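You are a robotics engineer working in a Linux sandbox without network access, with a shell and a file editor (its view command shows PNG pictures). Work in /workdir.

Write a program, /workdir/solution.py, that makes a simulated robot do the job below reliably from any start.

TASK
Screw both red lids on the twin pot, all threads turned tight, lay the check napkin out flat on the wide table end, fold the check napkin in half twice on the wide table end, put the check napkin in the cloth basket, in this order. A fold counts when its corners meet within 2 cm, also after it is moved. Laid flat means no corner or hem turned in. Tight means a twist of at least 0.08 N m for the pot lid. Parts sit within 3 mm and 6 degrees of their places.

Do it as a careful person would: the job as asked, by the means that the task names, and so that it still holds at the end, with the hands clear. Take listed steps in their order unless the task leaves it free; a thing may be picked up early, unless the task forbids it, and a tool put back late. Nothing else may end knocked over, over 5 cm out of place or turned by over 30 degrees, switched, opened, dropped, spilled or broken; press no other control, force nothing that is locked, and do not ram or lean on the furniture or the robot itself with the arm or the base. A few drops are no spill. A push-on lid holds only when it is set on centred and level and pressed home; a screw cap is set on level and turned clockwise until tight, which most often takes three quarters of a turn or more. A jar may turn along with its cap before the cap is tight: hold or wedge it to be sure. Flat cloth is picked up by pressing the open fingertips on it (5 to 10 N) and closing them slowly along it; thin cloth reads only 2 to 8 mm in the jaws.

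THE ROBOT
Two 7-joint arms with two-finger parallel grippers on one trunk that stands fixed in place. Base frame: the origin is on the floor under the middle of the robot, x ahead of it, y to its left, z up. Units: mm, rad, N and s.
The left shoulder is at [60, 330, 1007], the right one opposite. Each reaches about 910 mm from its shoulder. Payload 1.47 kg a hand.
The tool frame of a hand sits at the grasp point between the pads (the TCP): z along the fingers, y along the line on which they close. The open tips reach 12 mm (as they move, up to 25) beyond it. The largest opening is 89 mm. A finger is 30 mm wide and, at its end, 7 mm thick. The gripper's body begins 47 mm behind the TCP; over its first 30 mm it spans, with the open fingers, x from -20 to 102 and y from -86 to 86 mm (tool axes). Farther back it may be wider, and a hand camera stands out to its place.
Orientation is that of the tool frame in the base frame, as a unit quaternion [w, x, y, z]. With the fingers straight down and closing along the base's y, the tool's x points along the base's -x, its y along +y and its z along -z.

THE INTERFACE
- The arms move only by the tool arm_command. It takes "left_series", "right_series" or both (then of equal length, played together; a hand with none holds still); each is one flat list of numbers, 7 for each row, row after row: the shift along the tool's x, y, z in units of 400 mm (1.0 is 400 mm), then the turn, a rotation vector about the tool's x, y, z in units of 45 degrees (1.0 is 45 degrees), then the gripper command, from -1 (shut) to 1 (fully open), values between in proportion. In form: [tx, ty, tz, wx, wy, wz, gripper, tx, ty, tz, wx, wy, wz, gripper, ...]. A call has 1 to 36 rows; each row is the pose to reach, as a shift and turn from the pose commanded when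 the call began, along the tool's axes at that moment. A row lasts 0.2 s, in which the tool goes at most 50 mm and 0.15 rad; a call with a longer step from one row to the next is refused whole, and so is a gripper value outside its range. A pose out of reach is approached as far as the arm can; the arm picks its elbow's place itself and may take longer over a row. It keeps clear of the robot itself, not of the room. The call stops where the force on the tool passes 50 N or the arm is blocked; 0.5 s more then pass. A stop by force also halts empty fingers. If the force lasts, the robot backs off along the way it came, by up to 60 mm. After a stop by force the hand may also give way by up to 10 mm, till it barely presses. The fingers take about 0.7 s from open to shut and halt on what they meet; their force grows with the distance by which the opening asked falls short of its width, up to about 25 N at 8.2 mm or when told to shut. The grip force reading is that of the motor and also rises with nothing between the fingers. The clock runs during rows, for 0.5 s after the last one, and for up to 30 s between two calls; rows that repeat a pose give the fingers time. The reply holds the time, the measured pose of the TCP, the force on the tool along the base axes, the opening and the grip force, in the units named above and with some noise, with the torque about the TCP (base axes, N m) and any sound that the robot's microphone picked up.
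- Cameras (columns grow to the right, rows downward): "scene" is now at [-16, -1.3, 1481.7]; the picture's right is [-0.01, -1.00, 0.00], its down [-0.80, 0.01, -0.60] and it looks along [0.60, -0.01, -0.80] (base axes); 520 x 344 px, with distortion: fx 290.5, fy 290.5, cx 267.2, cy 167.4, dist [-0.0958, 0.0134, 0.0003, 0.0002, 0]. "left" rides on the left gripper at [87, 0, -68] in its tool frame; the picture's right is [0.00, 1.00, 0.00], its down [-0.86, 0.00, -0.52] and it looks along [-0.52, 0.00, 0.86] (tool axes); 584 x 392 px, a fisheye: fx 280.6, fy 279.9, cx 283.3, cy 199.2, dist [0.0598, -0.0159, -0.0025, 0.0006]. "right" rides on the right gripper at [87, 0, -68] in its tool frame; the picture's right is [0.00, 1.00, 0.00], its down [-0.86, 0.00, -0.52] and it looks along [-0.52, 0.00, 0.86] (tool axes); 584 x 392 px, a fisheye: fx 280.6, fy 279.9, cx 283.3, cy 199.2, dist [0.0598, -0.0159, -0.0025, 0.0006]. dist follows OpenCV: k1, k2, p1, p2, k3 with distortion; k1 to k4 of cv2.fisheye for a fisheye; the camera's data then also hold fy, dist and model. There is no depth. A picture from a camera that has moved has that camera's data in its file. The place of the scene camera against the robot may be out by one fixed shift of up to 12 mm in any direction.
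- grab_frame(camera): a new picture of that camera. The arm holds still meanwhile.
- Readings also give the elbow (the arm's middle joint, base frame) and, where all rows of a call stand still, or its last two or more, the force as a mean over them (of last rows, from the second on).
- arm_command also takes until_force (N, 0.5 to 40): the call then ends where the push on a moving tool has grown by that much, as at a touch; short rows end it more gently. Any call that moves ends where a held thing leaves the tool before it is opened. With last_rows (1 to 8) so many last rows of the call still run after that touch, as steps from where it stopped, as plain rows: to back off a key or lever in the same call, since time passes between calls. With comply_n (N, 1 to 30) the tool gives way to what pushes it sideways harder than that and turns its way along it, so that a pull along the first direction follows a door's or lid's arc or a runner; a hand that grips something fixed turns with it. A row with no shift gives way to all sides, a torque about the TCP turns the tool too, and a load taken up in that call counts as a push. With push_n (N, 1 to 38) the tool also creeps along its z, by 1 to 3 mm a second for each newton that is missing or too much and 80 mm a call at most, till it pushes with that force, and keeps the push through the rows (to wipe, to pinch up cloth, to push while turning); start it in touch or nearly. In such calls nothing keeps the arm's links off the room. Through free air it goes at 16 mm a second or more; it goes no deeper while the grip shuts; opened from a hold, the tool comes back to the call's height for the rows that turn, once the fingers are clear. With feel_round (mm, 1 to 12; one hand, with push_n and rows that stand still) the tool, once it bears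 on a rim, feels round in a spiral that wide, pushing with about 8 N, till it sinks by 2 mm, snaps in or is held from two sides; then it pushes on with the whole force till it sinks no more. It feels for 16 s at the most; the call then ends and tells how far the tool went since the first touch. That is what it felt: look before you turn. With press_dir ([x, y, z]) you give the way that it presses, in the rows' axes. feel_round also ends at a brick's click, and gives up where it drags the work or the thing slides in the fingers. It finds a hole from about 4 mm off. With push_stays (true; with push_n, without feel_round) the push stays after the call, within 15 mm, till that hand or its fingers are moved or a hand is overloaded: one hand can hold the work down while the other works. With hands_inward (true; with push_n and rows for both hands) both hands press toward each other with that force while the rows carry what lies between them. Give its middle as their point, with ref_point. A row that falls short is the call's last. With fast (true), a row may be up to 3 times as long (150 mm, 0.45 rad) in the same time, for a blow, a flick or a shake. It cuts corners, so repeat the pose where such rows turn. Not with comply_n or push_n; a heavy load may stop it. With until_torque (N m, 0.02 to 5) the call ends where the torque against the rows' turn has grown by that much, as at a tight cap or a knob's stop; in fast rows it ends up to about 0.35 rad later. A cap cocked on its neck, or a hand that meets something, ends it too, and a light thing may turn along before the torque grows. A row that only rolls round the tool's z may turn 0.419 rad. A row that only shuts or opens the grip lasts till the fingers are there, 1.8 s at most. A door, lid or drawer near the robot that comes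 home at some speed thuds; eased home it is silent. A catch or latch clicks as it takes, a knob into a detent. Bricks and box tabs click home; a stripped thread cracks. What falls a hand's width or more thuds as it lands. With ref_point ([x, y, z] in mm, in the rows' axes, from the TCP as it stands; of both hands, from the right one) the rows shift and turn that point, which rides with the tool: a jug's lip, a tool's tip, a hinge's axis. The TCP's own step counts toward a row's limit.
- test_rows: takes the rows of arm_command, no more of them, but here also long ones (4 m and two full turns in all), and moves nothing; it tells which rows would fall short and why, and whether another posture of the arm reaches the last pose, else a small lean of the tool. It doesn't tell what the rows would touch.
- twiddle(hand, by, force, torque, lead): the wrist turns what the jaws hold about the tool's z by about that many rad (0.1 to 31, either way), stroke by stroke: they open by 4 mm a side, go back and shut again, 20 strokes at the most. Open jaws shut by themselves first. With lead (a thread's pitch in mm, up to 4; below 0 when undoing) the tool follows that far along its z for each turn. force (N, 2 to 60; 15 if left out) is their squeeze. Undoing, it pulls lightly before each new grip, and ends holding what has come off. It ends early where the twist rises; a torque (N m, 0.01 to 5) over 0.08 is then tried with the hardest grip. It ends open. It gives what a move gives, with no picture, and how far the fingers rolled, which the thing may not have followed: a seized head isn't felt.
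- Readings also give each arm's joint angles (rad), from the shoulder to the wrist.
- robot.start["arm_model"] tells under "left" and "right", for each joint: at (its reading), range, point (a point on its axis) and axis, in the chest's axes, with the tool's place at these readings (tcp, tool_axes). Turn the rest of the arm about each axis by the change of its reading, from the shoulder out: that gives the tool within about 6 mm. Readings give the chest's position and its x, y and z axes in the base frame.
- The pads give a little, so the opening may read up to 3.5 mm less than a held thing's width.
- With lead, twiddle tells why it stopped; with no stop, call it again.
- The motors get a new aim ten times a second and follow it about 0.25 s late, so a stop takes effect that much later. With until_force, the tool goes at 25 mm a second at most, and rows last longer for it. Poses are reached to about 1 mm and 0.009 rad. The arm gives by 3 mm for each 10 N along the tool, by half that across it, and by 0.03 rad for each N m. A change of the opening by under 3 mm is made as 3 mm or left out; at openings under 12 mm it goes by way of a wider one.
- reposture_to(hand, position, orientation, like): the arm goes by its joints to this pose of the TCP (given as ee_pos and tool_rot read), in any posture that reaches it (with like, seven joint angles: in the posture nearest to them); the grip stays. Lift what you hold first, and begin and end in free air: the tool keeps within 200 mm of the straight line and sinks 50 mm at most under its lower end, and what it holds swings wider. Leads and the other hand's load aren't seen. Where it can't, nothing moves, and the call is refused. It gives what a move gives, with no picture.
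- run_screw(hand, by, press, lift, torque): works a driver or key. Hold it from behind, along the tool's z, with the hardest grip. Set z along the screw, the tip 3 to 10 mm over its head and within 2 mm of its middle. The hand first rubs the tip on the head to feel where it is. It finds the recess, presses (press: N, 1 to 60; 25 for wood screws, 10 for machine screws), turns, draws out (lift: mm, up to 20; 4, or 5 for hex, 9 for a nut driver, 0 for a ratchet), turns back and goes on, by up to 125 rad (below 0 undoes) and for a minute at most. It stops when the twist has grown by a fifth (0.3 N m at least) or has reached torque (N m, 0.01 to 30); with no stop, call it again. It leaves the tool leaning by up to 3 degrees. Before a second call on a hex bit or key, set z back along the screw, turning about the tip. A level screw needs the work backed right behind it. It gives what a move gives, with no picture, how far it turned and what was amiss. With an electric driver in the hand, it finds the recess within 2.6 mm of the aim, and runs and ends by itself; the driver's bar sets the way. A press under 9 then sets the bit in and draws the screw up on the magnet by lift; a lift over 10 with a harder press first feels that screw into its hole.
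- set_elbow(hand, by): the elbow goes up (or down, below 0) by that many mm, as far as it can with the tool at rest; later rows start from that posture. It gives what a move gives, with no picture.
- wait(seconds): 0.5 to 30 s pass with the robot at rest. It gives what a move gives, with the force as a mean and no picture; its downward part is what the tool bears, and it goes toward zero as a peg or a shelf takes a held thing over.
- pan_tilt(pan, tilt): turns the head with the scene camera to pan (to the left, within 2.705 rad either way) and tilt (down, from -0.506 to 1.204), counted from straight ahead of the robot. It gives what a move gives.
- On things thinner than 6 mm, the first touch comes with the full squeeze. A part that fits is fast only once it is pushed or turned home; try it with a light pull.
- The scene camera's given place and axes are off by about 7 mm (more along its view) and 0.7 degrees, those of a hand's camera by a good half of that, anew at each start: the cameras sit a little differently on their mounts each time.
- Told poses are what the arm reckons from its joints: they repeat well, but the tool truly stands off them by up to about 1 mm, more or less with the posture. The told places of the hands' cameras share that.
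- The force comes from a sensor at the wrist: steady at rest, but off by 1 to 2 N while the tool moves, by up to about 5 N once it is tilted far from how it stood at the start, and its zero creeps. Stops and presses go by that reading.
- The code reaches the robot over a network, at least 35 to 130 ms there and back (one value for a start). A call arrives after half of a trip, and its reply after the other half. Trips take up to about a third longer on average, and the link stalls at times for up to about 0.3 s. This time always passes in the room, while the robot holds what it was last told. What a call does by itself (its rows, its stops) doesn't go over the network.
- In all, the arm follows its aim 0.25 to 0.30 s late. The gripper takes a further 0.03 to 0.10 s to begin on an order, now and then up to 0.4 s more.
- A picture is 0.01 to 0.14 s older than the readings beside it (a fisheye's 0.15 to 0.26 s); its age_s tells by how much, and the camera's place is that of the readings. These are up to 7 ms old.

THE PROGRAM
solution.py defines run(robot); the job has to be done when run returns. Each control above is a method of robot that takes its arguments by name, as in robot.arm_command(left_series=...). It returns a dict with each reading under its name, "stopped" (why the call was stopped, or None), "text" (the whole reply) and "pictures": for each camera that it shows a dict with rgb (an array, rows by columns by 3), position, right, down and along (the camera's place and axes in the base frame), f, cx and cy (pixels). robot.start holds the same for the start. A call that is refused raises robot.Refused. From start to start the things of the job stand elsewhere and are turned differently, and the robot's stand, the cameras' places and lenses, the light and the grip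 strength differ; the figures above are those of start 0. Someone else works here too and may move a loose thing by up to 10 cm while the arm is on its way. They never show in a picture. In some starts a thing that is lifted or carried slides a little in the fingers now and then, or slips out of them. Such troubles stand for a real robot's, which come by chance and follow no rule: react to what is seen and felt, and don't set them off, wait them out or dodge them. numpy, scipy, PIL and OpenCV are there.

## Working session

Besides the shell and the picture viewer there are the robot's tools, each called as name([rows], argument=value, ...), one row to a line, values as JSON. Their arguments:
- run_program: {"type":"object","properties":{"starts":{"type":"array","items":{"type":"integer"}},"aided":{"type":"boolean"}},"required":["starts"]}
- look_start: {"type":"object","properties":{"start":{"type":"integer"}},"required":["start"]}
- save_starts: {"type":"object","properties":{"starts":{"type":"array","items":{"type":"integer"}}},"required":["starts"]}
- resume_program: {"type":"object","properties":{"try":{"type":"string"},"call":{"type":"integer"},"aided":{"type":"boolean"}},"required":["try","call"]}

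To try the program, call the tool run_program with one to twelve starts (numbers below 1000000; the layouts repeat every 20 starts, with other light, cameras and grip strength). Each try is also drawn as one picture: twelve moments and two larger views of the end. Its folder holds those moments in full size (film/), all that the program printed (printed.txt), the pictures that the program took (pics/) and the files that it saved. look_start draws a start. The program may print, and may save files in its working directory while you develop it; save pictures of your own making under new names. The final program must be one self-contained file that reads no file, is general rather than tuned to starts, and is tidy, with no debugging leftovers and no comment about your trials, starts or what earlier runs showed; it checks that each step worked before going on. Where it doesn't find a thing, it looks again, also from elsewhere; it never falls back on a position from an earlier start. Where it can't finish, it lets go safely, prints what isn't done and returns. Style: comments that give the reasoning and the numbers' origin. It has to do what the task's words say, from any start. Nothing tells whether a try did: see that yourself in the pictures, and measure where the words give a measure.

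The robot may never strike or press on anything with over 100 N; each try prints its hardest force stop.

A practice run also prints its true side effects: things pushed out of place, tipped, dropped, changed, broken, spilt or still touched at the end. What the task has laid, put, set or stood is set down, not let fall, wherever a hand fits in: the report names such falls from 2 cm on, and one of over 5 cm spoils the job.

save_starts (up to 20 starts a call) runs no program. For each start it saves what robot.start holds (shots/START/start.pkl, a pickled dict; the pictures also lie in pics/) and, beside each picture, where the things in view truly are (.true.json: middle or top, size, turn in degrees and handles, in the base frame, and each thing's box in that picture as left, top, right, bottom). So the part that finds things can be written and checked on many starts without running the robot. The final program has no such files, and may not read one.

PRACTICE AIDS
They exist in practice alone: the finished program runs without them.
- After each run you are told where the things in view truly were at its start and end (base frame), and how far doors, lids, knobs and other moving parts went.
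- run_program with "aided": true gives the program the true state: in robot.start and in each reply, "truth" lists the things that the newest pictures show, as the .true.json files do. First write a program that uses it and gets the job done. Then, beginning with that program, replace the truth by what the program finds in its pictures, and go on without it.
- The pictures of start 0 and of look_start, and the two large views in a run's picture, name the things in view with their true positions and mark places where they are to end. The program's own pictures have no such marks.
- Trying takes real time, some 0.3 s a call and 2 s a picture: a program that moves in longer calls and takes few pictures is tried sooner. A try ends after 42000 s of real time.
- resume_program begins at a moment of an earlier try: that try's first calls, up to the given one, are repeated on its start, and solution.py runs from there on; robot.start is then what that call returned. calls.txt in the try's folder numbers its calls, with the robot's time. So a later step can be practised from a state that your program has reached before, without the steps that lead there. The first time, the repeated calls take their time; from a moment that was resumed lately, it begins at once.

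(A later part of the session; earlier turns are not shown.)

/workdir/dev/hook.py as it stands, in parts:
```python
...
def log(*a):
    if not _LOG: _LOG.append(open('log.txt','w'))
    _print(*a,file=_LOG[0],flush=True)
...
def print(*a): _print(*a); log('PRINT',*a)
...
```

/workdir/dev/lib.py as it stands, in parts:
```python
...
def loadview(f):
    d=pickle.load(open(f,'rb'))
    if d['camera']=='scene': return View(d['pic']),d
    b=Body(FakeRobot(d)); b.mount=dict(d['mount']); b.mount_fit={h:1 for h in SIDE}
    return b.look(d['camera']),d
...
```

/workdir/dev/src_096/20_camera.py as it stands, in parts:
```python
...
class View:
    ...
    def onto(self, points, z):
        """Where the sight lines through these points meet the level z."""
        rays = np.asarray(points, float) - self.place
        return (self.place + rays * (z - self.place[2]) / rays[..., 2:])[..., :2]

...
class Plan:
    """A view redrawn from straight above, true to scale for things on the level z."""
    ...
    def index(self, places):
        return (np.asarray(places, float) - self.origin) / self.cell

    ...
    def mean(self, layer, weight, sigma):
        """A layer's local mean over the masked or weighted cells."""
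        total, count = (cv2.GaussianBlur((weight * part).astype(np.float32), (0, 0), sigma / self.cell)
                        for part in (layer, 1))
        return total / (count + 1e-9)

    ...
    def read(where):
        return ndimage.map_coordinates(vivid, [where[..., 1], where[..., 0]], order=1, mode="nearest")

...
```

```bash
cd /workdir && cat dev/hook.py dev/q20.py dev/full.py dev/rb.sh dev/build.sh; cat dev/i3.py; cat dev/lib.py; ls dev
```

```text
# ======== DEV HOOK (not part of the final program)
import pickle, time as _time
np.set_printoptions(suppress=True, linewidth=220, precision=1)
_LOG=[]; _N=[0]; _T0=_time.time()
def log(*a):
    if not _LOG: _LOG.append(open('log.txt','w'))
    _print(*a,file=_LOG[0],flush=True)
_print=print
def print(*a): _print(*a); log('PRINT',*a)
def truth(b,name): return [t for t in b.readings.get('truth') or [] if t['name']==name]
def tline(b):
    if not b.readings.get('truth'): return ''
    if getattr(b,'stage','lids')=='lids':
        return ' | '+' '.join(f"{t['name'][-3:]}{[int(v) for v in t['centre']]}{t['yaw']:.0f}/{t['tilt']}".replace(' ','') for t in b.readings['truth'] if 'pot' in t['name'] and 'tray' not in t['name'])
    t=truth(b,'check napkin')
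    return f" | {np.array(t[0]['own_corners']).astype(int).tolist()} top{t[0]['top_z']:.0f} o{t[0]['lies_open']}".replace(', ',',') if t else ''
_send=Body.send
def send(b,series,options):
    r=_send(b,series,options); _N[0]+=1; s=f"#{_N[0]} t={b.readings['clock']:.1f} "
    for h in series:
        p=b.pose(h); g=series[h][-1]
        s+=f"{h[0].upper()}{np.round(p.tip-[0,0,720],1).tolist() if p.tip[2]<735 else np.round(p.tip-[0,0,720]).astype(int).tolist()} y{p.yaw:.0f} l{np.round(p.lean).astype(int).tolist()} e{distance(p.tip,g.tip):.1f} op{b.opening(h)} F{b.force(h).tolist()} tz{b.twist(h)} j={np.round(b.readings[h+'_joint angles'],1).tolist()} ".replace(', ',',')
    snd=[l for l in b.readings['text'].split('\n') if 'sound' in l or 'heard' in l or 'short' in l]
    log(s,options or '',('ASKED' if 'asked' in r else r[:200]) if r else '',snd or '',tline(b).strip()); return r
Body.send=send
_pic=Body.picture
def picture(b,camera):
    r=b.robot.grab_frame(camera=camera); _N[0]+=1
    if 'truth' in r: b.readings['truth']=r['truth']
    p=r['pictures'][camera]
    pickle.dump({'pic':p,'readings':{k:v for k,v in b.readings.items() if k not in('pictures','arm_model')},'mount':b.mount,'camera':camera},open(f'v{_N[0]:03d}_{camera}.pkl','wb'))
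    log(f'#{_N[0]} pic',camera); return p
Body.picture=picture
_init=Body.__init__
def init(b,robot):
    _init(b,robot)
    if not hasattr(robot,'_w'):
        robot._w=1; f=robot.reposture_to
        def g(**k):
            _N[0]+=1; h=k['hand']
            try: r=f(**k)
            except robot.Refused as e: log(f'#{_N[0]} reposture REFUSED',e); raise
            log(f'#{_N[0]} t={r["clock"]:.1f} reposture',h,b.readings[h+'_joint angles'],r[h+'_joint angles'],r['stopped'] or ''); return r
        robot.reposture_to=g
    for h in SIDE:
        if b.readings[h+'_finger_force']>8: b.asked[h]=0 if b.opening(h)<20 else 45
Body.__init__=init

def start(robot):
    b=Body(robot); b.stage='nap'; L=Layout()
    if robot.start['clock']<0.1:
        b.park('left','right'); robot.pan_tilt(pan=0,tilt=0.92); _N[0]+=1
        L.survey(View(b.picture('scene')),(620,0),(380,850))
        for p in truth(b,'twin pot'): L.pot=[np.array(p['centre'][:2])+s*41*heading(p['yaw']) for s in (1,-1)]
    else:
        key=robot.start['clock']; STATE=min(STATES,key=lambda s:distance(s['key'],key)); b.n=STATE['n']; log('STATE',b.n)
        L.front,L.tray,L.basket,*pot=map(np.array,STATE['L']); L.pot=list(pot[0]) if pot else []
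        b.mount={h:np.array(m) for h,m in STATE['mount'].items()}; b.mount_fit={h:1 for h in SIDE}
    return b,L
def keep(b,L): pickle.dump({'L':(L.front,L.tray.round(1).tolist(),L.basket.round(1).tolist(),np.round(L.pot,1).tolist()),'mount':{h:m.tolist() for h,m in b.mount.items()}},open('state.pkl','wb'))
def skew(c): return distance(c[0],c[2])-distance(c[1],c[3])
def report(n):
    c=n.corners(); log('SEEN',c.round().astype(int).tolist(),'sides',side_lengths(c).round().astype(int).tolist(),'gaps',n.corner_gaps().round().astype(int).tolist(),'area',round(n.area/LONG/SHORT,3))
_ov=overview
def overview(b,L):
    n=_ov(b,L); keep(b,L); log('gap',round(L.gap),L.spot(0).round()); report(n); return n
def _named(f):
    def g(*a,**k):
        log('>>',f.__name__); return f(*a,**k)
    return g
for _k in 'swap_to_flap catch_lowest take_long_hem take_near_hem lay_back draw_out put_down fold_lengthwise fold_crosswise put_in_basket make_room iron smooth take_crest'.split(): globals()[_k]=_named(globals()[_k])
def spreadof(b):
    t=truth(b,'check napkin')
    if t:
        c=np.array(t[0]['own_corners']); return np.linalg.norm(c[:,None]-c,axis=2).round(1)[np.triu_indices(4,1)].tolist()
_le=lid_edge
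def lid_edge(v,p):
    r=_le(v,p); log('edge',round(r,1)); return r
_hi=home_in
def home_in(*a):
    r=_hi(*a); log('home',np.round(r,1)); return r
_hang=hang
def hang(b,*a):
    r=_hang(b,*a); t=truth(b,'check napkin'); s=''
    if t:
        c=np.array(t[0]['own_corners'])
        for h in SIDE:
            d=np.linalg.norm(c-b.pose(h).tip,axis=1); s+=f' {h[0]}:c{d.argmin()}@{d.min():.0f}'
    log('HANG',round(r),s); return r
_pn=Napkin.pinch_near
def _pn2(n,L,hand,goal,*a,**k):
    r=_pn(n,L,hand,goal,*a,**k); log('GOAL',hand,np.round(goal).astype(int).tolist(),'->',np.round(r.tip[:2]).astype(int).tolist(),round(r.yaw)); return r
Napkin.pinch_near=_pn2
_lc=lowest_corner
def lowest_corner(*a):
    r=_lc(*a); log('LOWEST',None if r[0] is None else np.round(r[0]).astype(int).tolist(),np.round(r[1])); return r
_uh=upper_half
def upper_half(f,o):
    r=_uh(f,o); log('UPPER',r,round(np.log(f.stripes(o,heading(-62))/f.stripes(o,heading(62))),1)); return r
_ho=hangs_open
def hangs_open(b):
    r=_ho(b); log('OPEN',r); return r
def cs(b): return np.array(truth(b,'check napkin')[0]['own_corners']) if truth(b,'check napkin') else None
_ms=measure; _L=[]
def measure(b,near,*a):
    r=_ms(b,near,*a)
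    t=truth(b,'check napkin')
    log('MEAS',r.round().astype(int).tolist(),side_lengths(r).astype(float).round(1).tolist(),'strip',round(strip_error(r),1),'packet',round(packet_error(r),1))
    if t: log('TRUE',np.array(t[0]['own_corners']).astype(int).tolist(),spreadof(b),'top',t[0]['top_z'],t[0]['lies_open'])
    return r
_dn=do_napkin
def do_napkin(b,L):
    b.stage='nap'; log('NAPKIN t',b.readings['clock'],round(_time.time()-_T0)); return _dn(b,L)
_tv=two_views
def two_views(b,near,height,*a):
    r=_tv(b,near,height,*a)
    if height==410:
        c=mean_corners(r); own=cs(b); s=''
        if own is not None:
            o=np.array([own[np.linalg.norm(own[:,:2]-p,axis=1).argmin()] for p in c]); off=np.median(o[:,:2]-c,0)
            s=' '.join(f"c{np.linalg.norm(own[:,:2]-c[k],axis=1).argmin()}:in{(o[k,:2]-off-c[k])@unit(np.sign(c.mean(0)-c[k])):.0f}z{o[k,2]-720:.0f}" for k in range(4))+f' off{off.round()} tskew {skew(o[:,:2]):.0f}'
        log('FLAT blunt',[int(r[k//2].bluntness(c[k])) for k in range(4)],'over',[int(r[1-k//2].bluntness(c[k])) for k in range(4)],'shear',round(np.mean([n.shear() for n in r]),1),s)
    return r
_pc=plan_crosswise
def plan_crosswise(*a):
    g,s=_pc(*a); log('PLAN',{h:np.round(p.lean).tolist() for h,p in g.items()},round(s)); return g,s
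_tm=Napkin.to_middle
def _tm2(n,p,a):
    r=_tm(n,p,a); log('MIDDLE',np.round(p).tolist(),round(r,1)); return r
Napkin.to_middle=_tm2
_ir=iron
def iron(b,L,c,curls,ends,by):
    log('IRON',{h[0]:curls[i] for h,i in ends.items()},list(ends.values()),round(by,1)); return _ir(b,L,c,curls,ends,by)
class TimeUp(BaseException): pass
CAP=480
_ov2=overview
def overview(b,L):
    if b.readings['clock']>CAP and not hasattr(b,'n'): raise TimeUp
    return _ov2(b,L)
def run(robot):
    b,L=start(robot)
    try:
        if hasattr(b,'n'): corners=smooth(b,L,L.spot(160))
        else:
            overview(b,L); make_room(b,L); corners=spread(b,L)
        fold_lengthwise(b,L,corners)
        strip=measure(b,L.spot(NEAR_HEM+SHORT/4)); require('fold 1',strip_error(strip),STRIP_LIMIT)
        fold_crosswise(b,L,strip)
        measure(b,L.spot(NEAR_HEM+SHORT/4,70))
    except TimeUp: print('TIME UP')
    except Setback as e: print('napkin:',e)
    print('real',round(_time.time()-_T0))
class TimeUp(BaseException): pass
CAP=1000
_ov2=overview
def overview(b,L):
    if b.readings['clock']>CAP: raise TimeUp
    return _ov2(b,L)
_fl=find_layout
def find_layout(b):
    L=_fl(b)
    if FORCE_TURN(L): L.bad_face=1; log('FORCED TURN')
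    return L
FORCE_TURN=lambda L: False
_run=run
def run(robot):
    f=robot.pan_tilt
    def g(**k): _N[0]+=1; return f(**k)
    robot.pan_tilt=g
    try: _run(robot)
    except TimeUp: print('TIME UP')
    print('real',round(_time.time()-_T0))
#!/bin/bash
# rb.sh 'RUN:CALL RUN:CALL' dev/x.py : build for resumes of those runs (state picked by the clock)
cd /workdir; python3 - "$1" > /tmp/state.py <<'P'
import pickle,glob,sys,numpy as np
S=[]
for a in sys.argv[1].split():
    r,c=a.split(':'); r='runs/'+r; s=pickle.load(open(r+'/state.pkl','rb'))
    t=[float(l.split()[1]) for l in open(r+'/calls.txt') if l.split()[0]==c][0]
    S.append({'n':int(r.split('start')[1]),'key':t,'L':(float(s['L'][0]),*[np.round(x,1).tolist() for x in s['L'][1:]]),'mount':{h:np.array(m).tolist() for h,m in s['mount'].items()}})
print('STATES='+repr(S))
print([(s['n'],s['key']) for s in S],file=sys.stderr)
P
shift; dev/build.sh dev/hook.py /tmp/state.py "$@"
#!/bin/bash
cd /workdir; cat src/*.py "$@" > solution.py; python3 -m py_compile solution.py && rm -rf __pycache__
exec(open('/workdir/dev/lib.py').read())
rows=[]
def lack(n,k,R=45):
    C=n.corners(); P=n.plan
    m=P.shrunk(P.inside(C),1.5)&~n.mask&(np.linalg.norm(P.xy-C[k],axis=-1)<R)&P.seen
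    return P.area(m)
for pre in sys.argv[1:]:
  for f in sorted(glob.glob(f'/workdir/runs/{pre}*/log.txt')):
    run=f[:-8]; L=open(f).read().split('\n'); pics=[]
    for l in L:
        if ' pic ' in l: pics.append((int(l.split()[0][1:]),l.split()[2]))
        if l.startswith('FLAT') and ' c3:' in l:
            vs=[loadview(f'{run}/v{n:03d}_{cam}.pkl') for n,cam in pics[-2:]]
            t=[t for t in vs[1][1]['readings']['truth'] if t['name']=='check napkin'][0]; own=np.array(t['own_corners'])
            N=[Napkin(without_floor(Plan(v,own.mean(0),(220,330),TABLE_Z+2))) for v,_ in vs]
            C=[n.corners() for n in N]
            for k,(c,i,z) in enumerate(re.findall(r'c(\d):in(-?\d+)z(-?\d+)',l)):
                r=[]
                for j in ((0,1) if k<2 else (1,0)):
                    out=unit(np.sign(C[j][k]-N[j].middle))
                    r+=[N[j].bluntness(C[j][k]),C[j][k]@out-(N[j].outline@out).max(),lack(N[j],k)]
                rows.append([int(run.split('start')[1]),pics[-1][0],k,int(c),int(i),int(z),*r])
np.save('/tmp/i3.npy',rows)
import glob,pickle,re,sys
for _f in sorted(glob.glob('/workdir/src/*.py')): exec(compile(open(_f).read(),_f,'exec'))
np.set_printoptions(suppress=True, linewidth=220, precision=1)
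class FakeRobot:
    def __init__(s,d): s.d=d; s.start=dict(d['readings'],pictures={})
    def grab_frame(s,camera): return {'pictures':{camera:s.d['pic']}}
def loadview(f):
    d=pickle.load(open(f,'rb'))
    if d['camera']=='scene': return View(d['pic']),d
    b=Body(FakeRobot(d)); b.mount=dict(d['mount']); b.mount_fit={h:1 for h in SIDE}
    return b.look(d['camera']),d
def loadlayout(run):
    L=Layout(); s=pickle.load(open(f'{run}/state.pkl','rb'))['L']; L.front=s[0]; L.tray=np.array(s[1]); L.basket=np.array(s[2]); L.pot=list(np.array(s[3])); return L
def img(plan,*masks):
    im=plan.rgb.clip(0,255).astype(np.uint8).copy()
    for m,c in zip(masks,[(0,0,255),(0,255,0),(255,0,255)]):
        cv2.drawContours(im,cv2.findContours(m.astype(np.uint8),cv2.RETR_LIST,cv2.CHAIN_APPROX_NONE)[0],-1,c,1)
    return im[::-1,::-1]
def save(name,ims):
    h=max(i.shape[0] for i in ims)
    cv2.imwrite(name,np.hstack([np.pad(i,((0,h-i.shape[0]),(0,4),(0,0))) for i in ims])[...,::-1])
after.py
arm.py
base.py
blunt.py
both.sh
build.sh
c1.py
c2.py
cal.py
cal2.py
chk1.py
chk2.py
col.py
corn.py
corn2.py
curl.py
cv4.py
cv5.py
e1.py
e10.py
e2.py
e3.py
e4.py
e5.py
e6.py
e7.py
e8.py
e9.py
ed.py
elbow.py
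f1.py
f2.py
face.py
fan.py
fl.py
full.py
hook.py
i1.py
i2.py
i3.py
k1.py
k2.py
k3.py
k4.py
k5.py
k6.py
l1.py
lag.py
lg.sh
lg2.sh
lib.py
mk.sh
mont.py
n1.py
n2.py
n3.py
n4.py
n5.py
offs.py
offs2.py
p1.py
p2.py
ph.py
pv.py
q1.py
q10.py
q11.py
q12.py
q13.py
q14.py
q15.py
q16.py
q17.py
q18.py
q2.py
q20.py
q3.py
q4.py
q5.py
q6.py
q7.py
q8.py
q9.py
ql.sh
raw.py
rb.sh
s1.py
sc.py
snap.py
snap2.py
src_056
src_090
src_096
step.sh
sv.py
sv2.py
t.py
tips.py
top.sh
tr1.py
undef.py
v.py
z.py
z2.py
z3.py
```

```bash
cd /workdir && cat dev/cv5.py; for s in 175 177 182; do echo == $s; grep -n -E "^(>>|FLAT|IRON|SEEN|TRUE)" runs/098_start$s/log.txt | cut -c1-220 | tail -22; done
```

```text
exec(open('/workdir/dev/lib.py').read())
rows=[]
for s in sys.argv[1:]:
    s,nth,k=s.split(':'); run=f'runs/{s}'; L=open(run+'/log.txt').read().split('\n')
    i=[j for j,l in enumerate(L) if l.startswith('>> draw_out')][int(nth)]
    pics=[(int(l.split()[0][1:]),l.split()[2],j) for j,l in enumerate(L) if ' pic ' in l]
    ims=[]
    for n,cam,_ in [p for p in pics if p[2]<i][-1:]+[p for p in pics if p[2]>i][:1]:
        v,d=loadview(f'{run}/v{n:03d}_{cam}.pkl')
        t=[t for t in d['readings']['truth'] if t['name']=='check napkin'][0]; own=np.array(t['own_corners']); c=own[int(k)]
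        P=Plan(v,c[:2]+20*np.sign(own.mean(0)-c)[:2],50,cell=0.45); im=P.rgb.clip(0,255).astype(np.uint8).copy()
        j=P.index(v.onto(c,722)); cv2.circle(im,(int(j[1]),int(j[0])),2,(0,0,255),-1)
        ims.append(im[::-1,::-1])
    rows.append(np.hstack(ims))
while len(rows)%2: rows.append(rows[0]*0)
cv2.imwrite('/tmp/c3.png',np.vstack([np.hstack(rows[i:i+2]) for i in range(0,len(rows),2)])[...,::-1])
== 175
6:SEEN [[537, 65], [616, -122], [766, -52], [703, 149]] sides [203, 166, 210, 186] gaps [18, 22, 25, 25] area 0.315
7:>> make_room
18:SEEN [[537, 66], [615, -121], [767, -52], [703, 147]] sides [203, 167, 209, 186] gaps [18, 21, 26, 24] area 0.314
19:>> take_long_hem
27:>> catch_lowest
41:>> swap_to_flap
59:>> lay_back
67:SEEN [[440, 221], [440, -163], [668, -163], [599, 247]] sides [384, 228, 415, 161] gaps [2, 0, 17, 9] area 0.688
68:>> draw_out
76:SEEN [[459, 260], [452, -146], [722, -166], [732, 252]] sides [405, 271, 418, 274] gaps [2, 0, 4, 13] area 1.004
77:>> smooth
83:FLAT blunt [11, 12, 11, 25] over [9, 11, 11, 25] shear 12.7 c0:in1z1 c1:in-0z7 c2:in-4z1 c3:in15z1 off[-3.  2.] tskew 31
84:IRON {'l': 'down', 'r': 'flat'} [3, 1] 12.7
85:>> iron
95:FLAT blunt [9, 12, 11, 15] over [9, 12, 11, 14] shear -1.6 c0:in0z1 c1:in3z7 c2:in-3z1 c3:in6z2 off[-1. -1.] tskew 9
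96:>> fold_lengthwise
114:TRUE [[602, 263, 721], [589, -151, 721], [590, -152, 723], [601, 254, 723]] [414.2, 415.2, 9.3, 2.4, 405.2, 406.1] top 729.0 0.5
115:>> fold_crosswise
142:TRUE [[484, 26, 721], [536, 5, 721], [597, 17, 721], [558, 47, 721]] [56.1, 113.4, 76.9, 62.2, 47.4, 49.2] top 755.0 0.29
== 177
7:SEEN [[536, 62], [613, -119], [763, -51], [700, 147]] sides [197, 165, 208, 185] gaps [17, 20, 25, 24] area 0.307
8:>> make_room
12:SEEN [[535, 64], [611, -118], [763, -54], [700, 148]] sides [197, 164, 212, 186] gaps [17, 19, 26, 25] area 0.309
13:>> take_long_hem
21:>> catch_lowest
35:>> swap_to_flap
53:>> lay_back
61:SEEN [[436, 212], [436, -176], [657, -187], [627, 227]] sides [388, 221, 415, 191] gaps [0, 0, 14, 9] area 0.735
62:>> draw_out
70:SEEN [[453, 242], [448, -161], [721, -178], [726, 234]] sides [403, 274, 412, 273] gaps [1, 1, 7, 7] area 1.001
71:>> smooth
76:FLAT blunt [11, 11, 11, 26] over [11, 11, 9, 24] shear 15.0 c0:in1z1 c1:in2z7 c2:in0z1 c3:in6z1 off[-4.  0.] tskew 24
77:IRON {'l': 'down', 'r': 'flat'} [3, 1] 15.0
78:>> iron
88:FLAT blunt [9, 11, 9, 13] over [11, 9, 8, 13] shear -7.3 c0:in1z1 c1:in3z7 c2:in-4z1 c3:in9z5 off[-4. -1.] tskew 4
89:IRON {'l': 'flat', 'r': 'flat'} [0, 2] 7.3
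90:>> iron
100:FLAT blunt [12, 11, 9, 13] over [9, 11, 9, 12] shear 0.7 c0:in0z1 c1:in2z7 c2:in-3z1 c3:in8z5 off[-3. -1.] tskew 16
101:>> fold_lengthwise
119:TRUE [[597, 248, 725], [587, -166, 721], [588, -167, 723], [592, 239, 727]] [414.1, 415.1, 10.5, 2.4, 405.1, 406.0] top 732.0 0.51
120:>> fold_crosswise
148:TRUE [[603, 17, 725], [599, 18, 726], [602, 17, 732], [597, 31, 728]] [4.2, 7.1, 15.5, 6.8, 13.3, 15.4] top 733.0 0.26
== 182
8:SEEN [[435, 113], [514, -73], [663, -2], [600, 197]] sides [202, 165, 210, 185] gaps [18, 22, 24, 26] area 0.311
9:>> make_room
25:SEEN [[435, 114], [512, -71], [662, -2], [600, 198]] sides [201, 165, 210, 185] gaps [17, 21, 24, 27] area 0.311
26:>> take_long_hem
34:>> catch_lowest
48:>> swap_to_flap
67:>> lay_back
75:SEEN [[338, 264], [338, -143], [553, -160], [555, 252]] sides [408, 216, 412, 217] gaps [0, 0, 10, 7] area 0.793
76:>> draw_out
84:SEEN [[351, 280], [354, -131], [625, -145], [628, 270]] sides [410, 271, 415, 277] gaps [4, 2, 8, 6] area 1.015
85:>> smooth
90:FLAT blunt [14, 12, 12, 24] over [12, 11, 9, 24] shear 11.6 c0:in4z1 c1:in1z7 c2:in2z1 c3:in5z1 off[-2. -2.] tskew 17
91:IRON {'l': 'down', 'r': 'flat'} [3, 1] 11.6
92:>> iron
102:FLAT blunt [12, 11, 14, 12] over [11, 12, 11, 12] shear -4.5 c0:in4z1 c1:in0z7 c2:in-1z1 c3:in7z5 off[-1. -1.] tskew 2
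103:IRON {'l': 'flat', 'r': 'flat'} [0, 2] 4.5
104:>> iron
115:FLAT blunt [12, 11, 12, 12] over [12, 11, 9, 14] shear 1.7 c0:in2z1 c1:in1z6 c2:in1z1 c3:in7z5 off[ 0. -1.] tskew 12
116:>> fold_lengthwise
135:TRUE [[494, 281, 721], [487, -133, 721], [488, -132, 722], [490, 272, 726]] [414.1, 413.0, 11.0, 1.7, 405.0, 404.0] top 731.0 0.51
136:>> fold_crosswise
163:TRUE [[499, 10, 727], [496, 8, 726], [499, 11, 731], [498, 22, 729]] [3.7, 4.1, 12.2, 6.6, 14.5, 11.2] top 732.0 0.25
```

```bash
cd /workdir; cat src/35_survey.py
```

```text
# ---------------------------------------------------------------- seeing the table

def pale(plan):
    """Cells of the napkin's or the basket's colours: neither red, green, blue nor black."""
    return plan.seen & (np.abs(plan.redness - 0.07) < 0.3) & (plan.blueness < 0.12) & (plan.rgb[..., 1] > 28)


def table_top(plan):
    """The cells that show the table's red wood, and the x of its front edge."""
    wood = plan.opened(plan.seen & (plan.redness > 0.6), 12)
    if plan.area(wood) < 150 * 150:
        raise Setback("the table is not in view")
    # The lower quarter of the columns' first wood: fingers, cloth or basket hide the edge in some of them.
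    return wood, float(np.percentile(plan.xy[wood.argmax(0), 0, 0][wood.any(0)], 25))


def without_floor(plan):
    """The plan from the table's front edge on: the floor is as pale as the napkin's white."""
    plan.seen &= plan.xy[..., 0] > table_top(plan)[1] + 2
    return plan


def cloth_mask(plan):
    """The cells that show the napkin; none if it isn't in view."""
    light = pale(plan)
    inner = plan.shrunk(light, 3)
    # The checks swing the blueness by 0.05 to 0.2 (root mean square), the basket's weave by under 0.02.
    swing = plan.mean(plan.blueness, inner, 2) - plan.mean(plan.blueness, inner, 10)
    yellow = inner & (plan.blueness < -0.45) & (swing < -0.04) & (plan.mean(swing ** 2, inner, 10) > 0.06 ** 2)
    if plan.area(yellow) < 300:
        return np.zeros_like(light)
    # The napkin's white and yellow share one tint, and the basket's is 0.09 redder. The blurred
    # border with the table is redder too, so it is taken back in afterward.
    tint = plan.redness + 0.16 * plan.blueness
    own = light & (plan.mean(tint, light, 1.5) < np.median(tint[yellow]) + 0.045)
    # No part of the napkin is farther than a check and a half from yellow, unlike floor and robot.
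    own = plan.opened(own & plan.grown(yellow, 22), 5)
    return ndimage.binary_fill_holes(best_patch(plan.closed(light & plan.grown(own, 3), 4), yellow))


def footprint(plan, mask, height):
    """The outline on the table of an upright thing that high, from its silhouette in a plan."""
    low = cv2.convexHull(plan.xy[mask].astype(np.float32))[:, 0]
    high = plan.view.onto(np.column_stack([low, np.full(len(low), plan.z)]), plan.z + height)
    _, shared = cv2.intersectConvexConvex(low, high.astype(np.float32))
    return (low if shared is None else shared[:, 0]).astype(float)


def basket_cells(plan):
    return pale(plan) & (plan.blueness < -0.22) & ~plan.grown(cloth_mask(plan), 6)


def tray_cells(plan, within):
    green = plan.opened(within & plan.seen & (plan.redness < -0.3) & (plan.blueness < -0.1), 4)
    return green & best_patch(plan.closed(green, 90))    # the pot, 72 wide, splits the tray in two


def depth_in(outline, place):
    """How far inside an outline a place lies; negative outside."""
    return cv2.pointPolygonTest(np.float32(outline), tuple(map(float, place)), True)


class Layout:
    """What stands where on the table: the tray toward the right hand, the basket toward the left."""

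    def __init__(self):
        self.front = None                  # x of the table's front edge
        self.tray = self.basket = None     # footprints
        self.pot = []                      # the middles of its necks

    def survey(self, view, centre, half):
        plan = Plan(view, centre, half, TABLE_Z, 2.0)
        wood, front = table_top(plan)
        top = plan.inside(plan.xy[wood]) & (np.abs(plan.xy[..., 0] - front - TABLE_DEPTH / 2) < TABLE_DEPTH / 2 + 15)
        green = tray_cells(plan, top)
        tan = best_patch(plan.opened(top & basket_cells(plan), 24))
        if plan.area(green) < 70 * 70 or plan.area(tan) < 100 * 100:
            raise Setback("the tray or the basket is not in view")
        self.front = front
        self.tray, self.basket = footprint(plan, green, TRAY_HEIGHT), footprint(plan, tan, BASKET_HEIGHT)

    @property
    def gap(self):
        return self.basket[:, 1].min() - self.tray[:, 1].max()

    def spot(self, behind, aside=0.0):
        """The place that far behind the front edge and to the left of the gap's middle."""
        return np.array([self.front + behind, self.tray[:, 1].max() + self.gap / 2 + aside])

    def has_room(self, pose):
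        """Whether a hand can come down there: on the table, off the walls of tray and basket, off the pot."""
        def shadow(xs, splay, heights):
            points = [(x, side * (pose.opening / 2 + splay), -z) for x in xs for side in (1, -1) for z in heights]
            return cv2.convexHull(np.float32(pose.tip + pose.rotation.apply(points))[:, :2].copy())[:, 0]

        def off_walls(outline, splay, height):
            fingers = shadow((-20, 20), splay, (0, height))
            return (not cv2.intersectConvexConvex(fingers, np.float32(outline))[0]
                    or all(depth_in(outline, point) > 8 for point in fingers))

        # The fingers' backs splay out as they rise. The knuckles and the camera begin 72 mm up,
        # a little lower than the pot's lids.
        return (shadow((-15, 15), 9, [0])[:, 0].min() > self.front - 4
                and off_walls(self.tray, 15, TRAY_HEIGHT) and off_walls(self.basket, 33, BASKET_HEIGHT)
                and all(depth_in(shadow((-22, 104), 44, [72]), neck) < -LID_RADIUS - 5 for neck in self.pot))
```

```bash
cd /workdir && cat > dev/cv6.py <<'E'
exec(open('/workdir/dev/lib.py').read())
ims=[]
for s in sys.argv[1:]:
    s,nth=s.split(':'); run=f'runs/{s}'; L=open(run+'/log.txt').read().split('\n')
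    i=[j for j,l in enumerate(L) if l.startswith('>> draw_out')][int(nth)]
    pics=[(int(l.split()[0][1:]),l.split()[2],j) for j,l in enumerate(L) if ' pic ' in l]
    n,cam,_=[p for p in pics if p[2]<i][-1]
    v,d=loadview(f'{run}/v{n:03d}_{cam}.pkl')
    t=[t for t in d['readings']['truth'] if t['name']=='check napkin'][0]; own=np.array(t['own_corners'])
    print(s,own.astype(int).tolist())
    P=Plan(v,own.mean(0)+[20,0,0],(150,240),cell=1); im=P.rgb.clip(0,255).astype(np.uint8).copy()
    for c in own:
        j=P.index(v.onto(c,722)); cv2.circle(im,(int(j[1]),int(j[0])),2,(0,0,255),-1)
    ims.append(im[::-1,::-1])
while len(ims)%3: ims.append(ims[0]*0)
cv2.imwrite('/tmp/c3.png',np.vstack([np.hstack(ims[i:i+3]) for i in range(0,len(ims),3)])[...,::-1])
E
python3 dev/cv6.py $(for s in 172 173 174 175 176 177 178 179 180 181 182 183; do echo 098_start$s:0; done)
```

```text
098_start172 [[353, 190, 660], [354, -189, 713], [585, -171, 721], [579, 189, 721]]
098_start173 [[552, 203, 728], [547, -210, 721], [312, -193, 674], [307, 200, 685]]
098_start174 [[408, 202, 690], [413, -148, 730], [636, -174, 721], [661, 172, 726]]
098_start175 [[401, 200, 624], [415, -166, 676], [650, -162, 721], [586, 239, 721]]
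098_start176 [[553, 330, 721], [553, -78, 723], [313, -63, 682], [309, 335, 684]]
098_start177 [[404, 205, 651], [418, -175, 669], [646, -189, 721], [618, 219, 721]]
098_start178 [[419, 293, 668], [413, -102, 675], [643, -114, 727], [638, 293, 721]]
098_start179 [[356, 158, 625], [365, -221, 668], [596, -217, 721], [536, 189, 721]]
098_start180 [[365, 169, 585], [368, -199, 675], [597, -162, 721], [493, 229, 721]]
098_start181 [[514, 96, 682], [518, -304, 667], [745, -324, 721], [753, 86, 721]]
098_start182 [[303, 259, 685], [316, -140, 676], [548, -158, 721], [549, 245, 721]]
098_start183 [[704, 237, 726], [705, -173, 721], [465, -162, 682], [459, 231, 688]]
```

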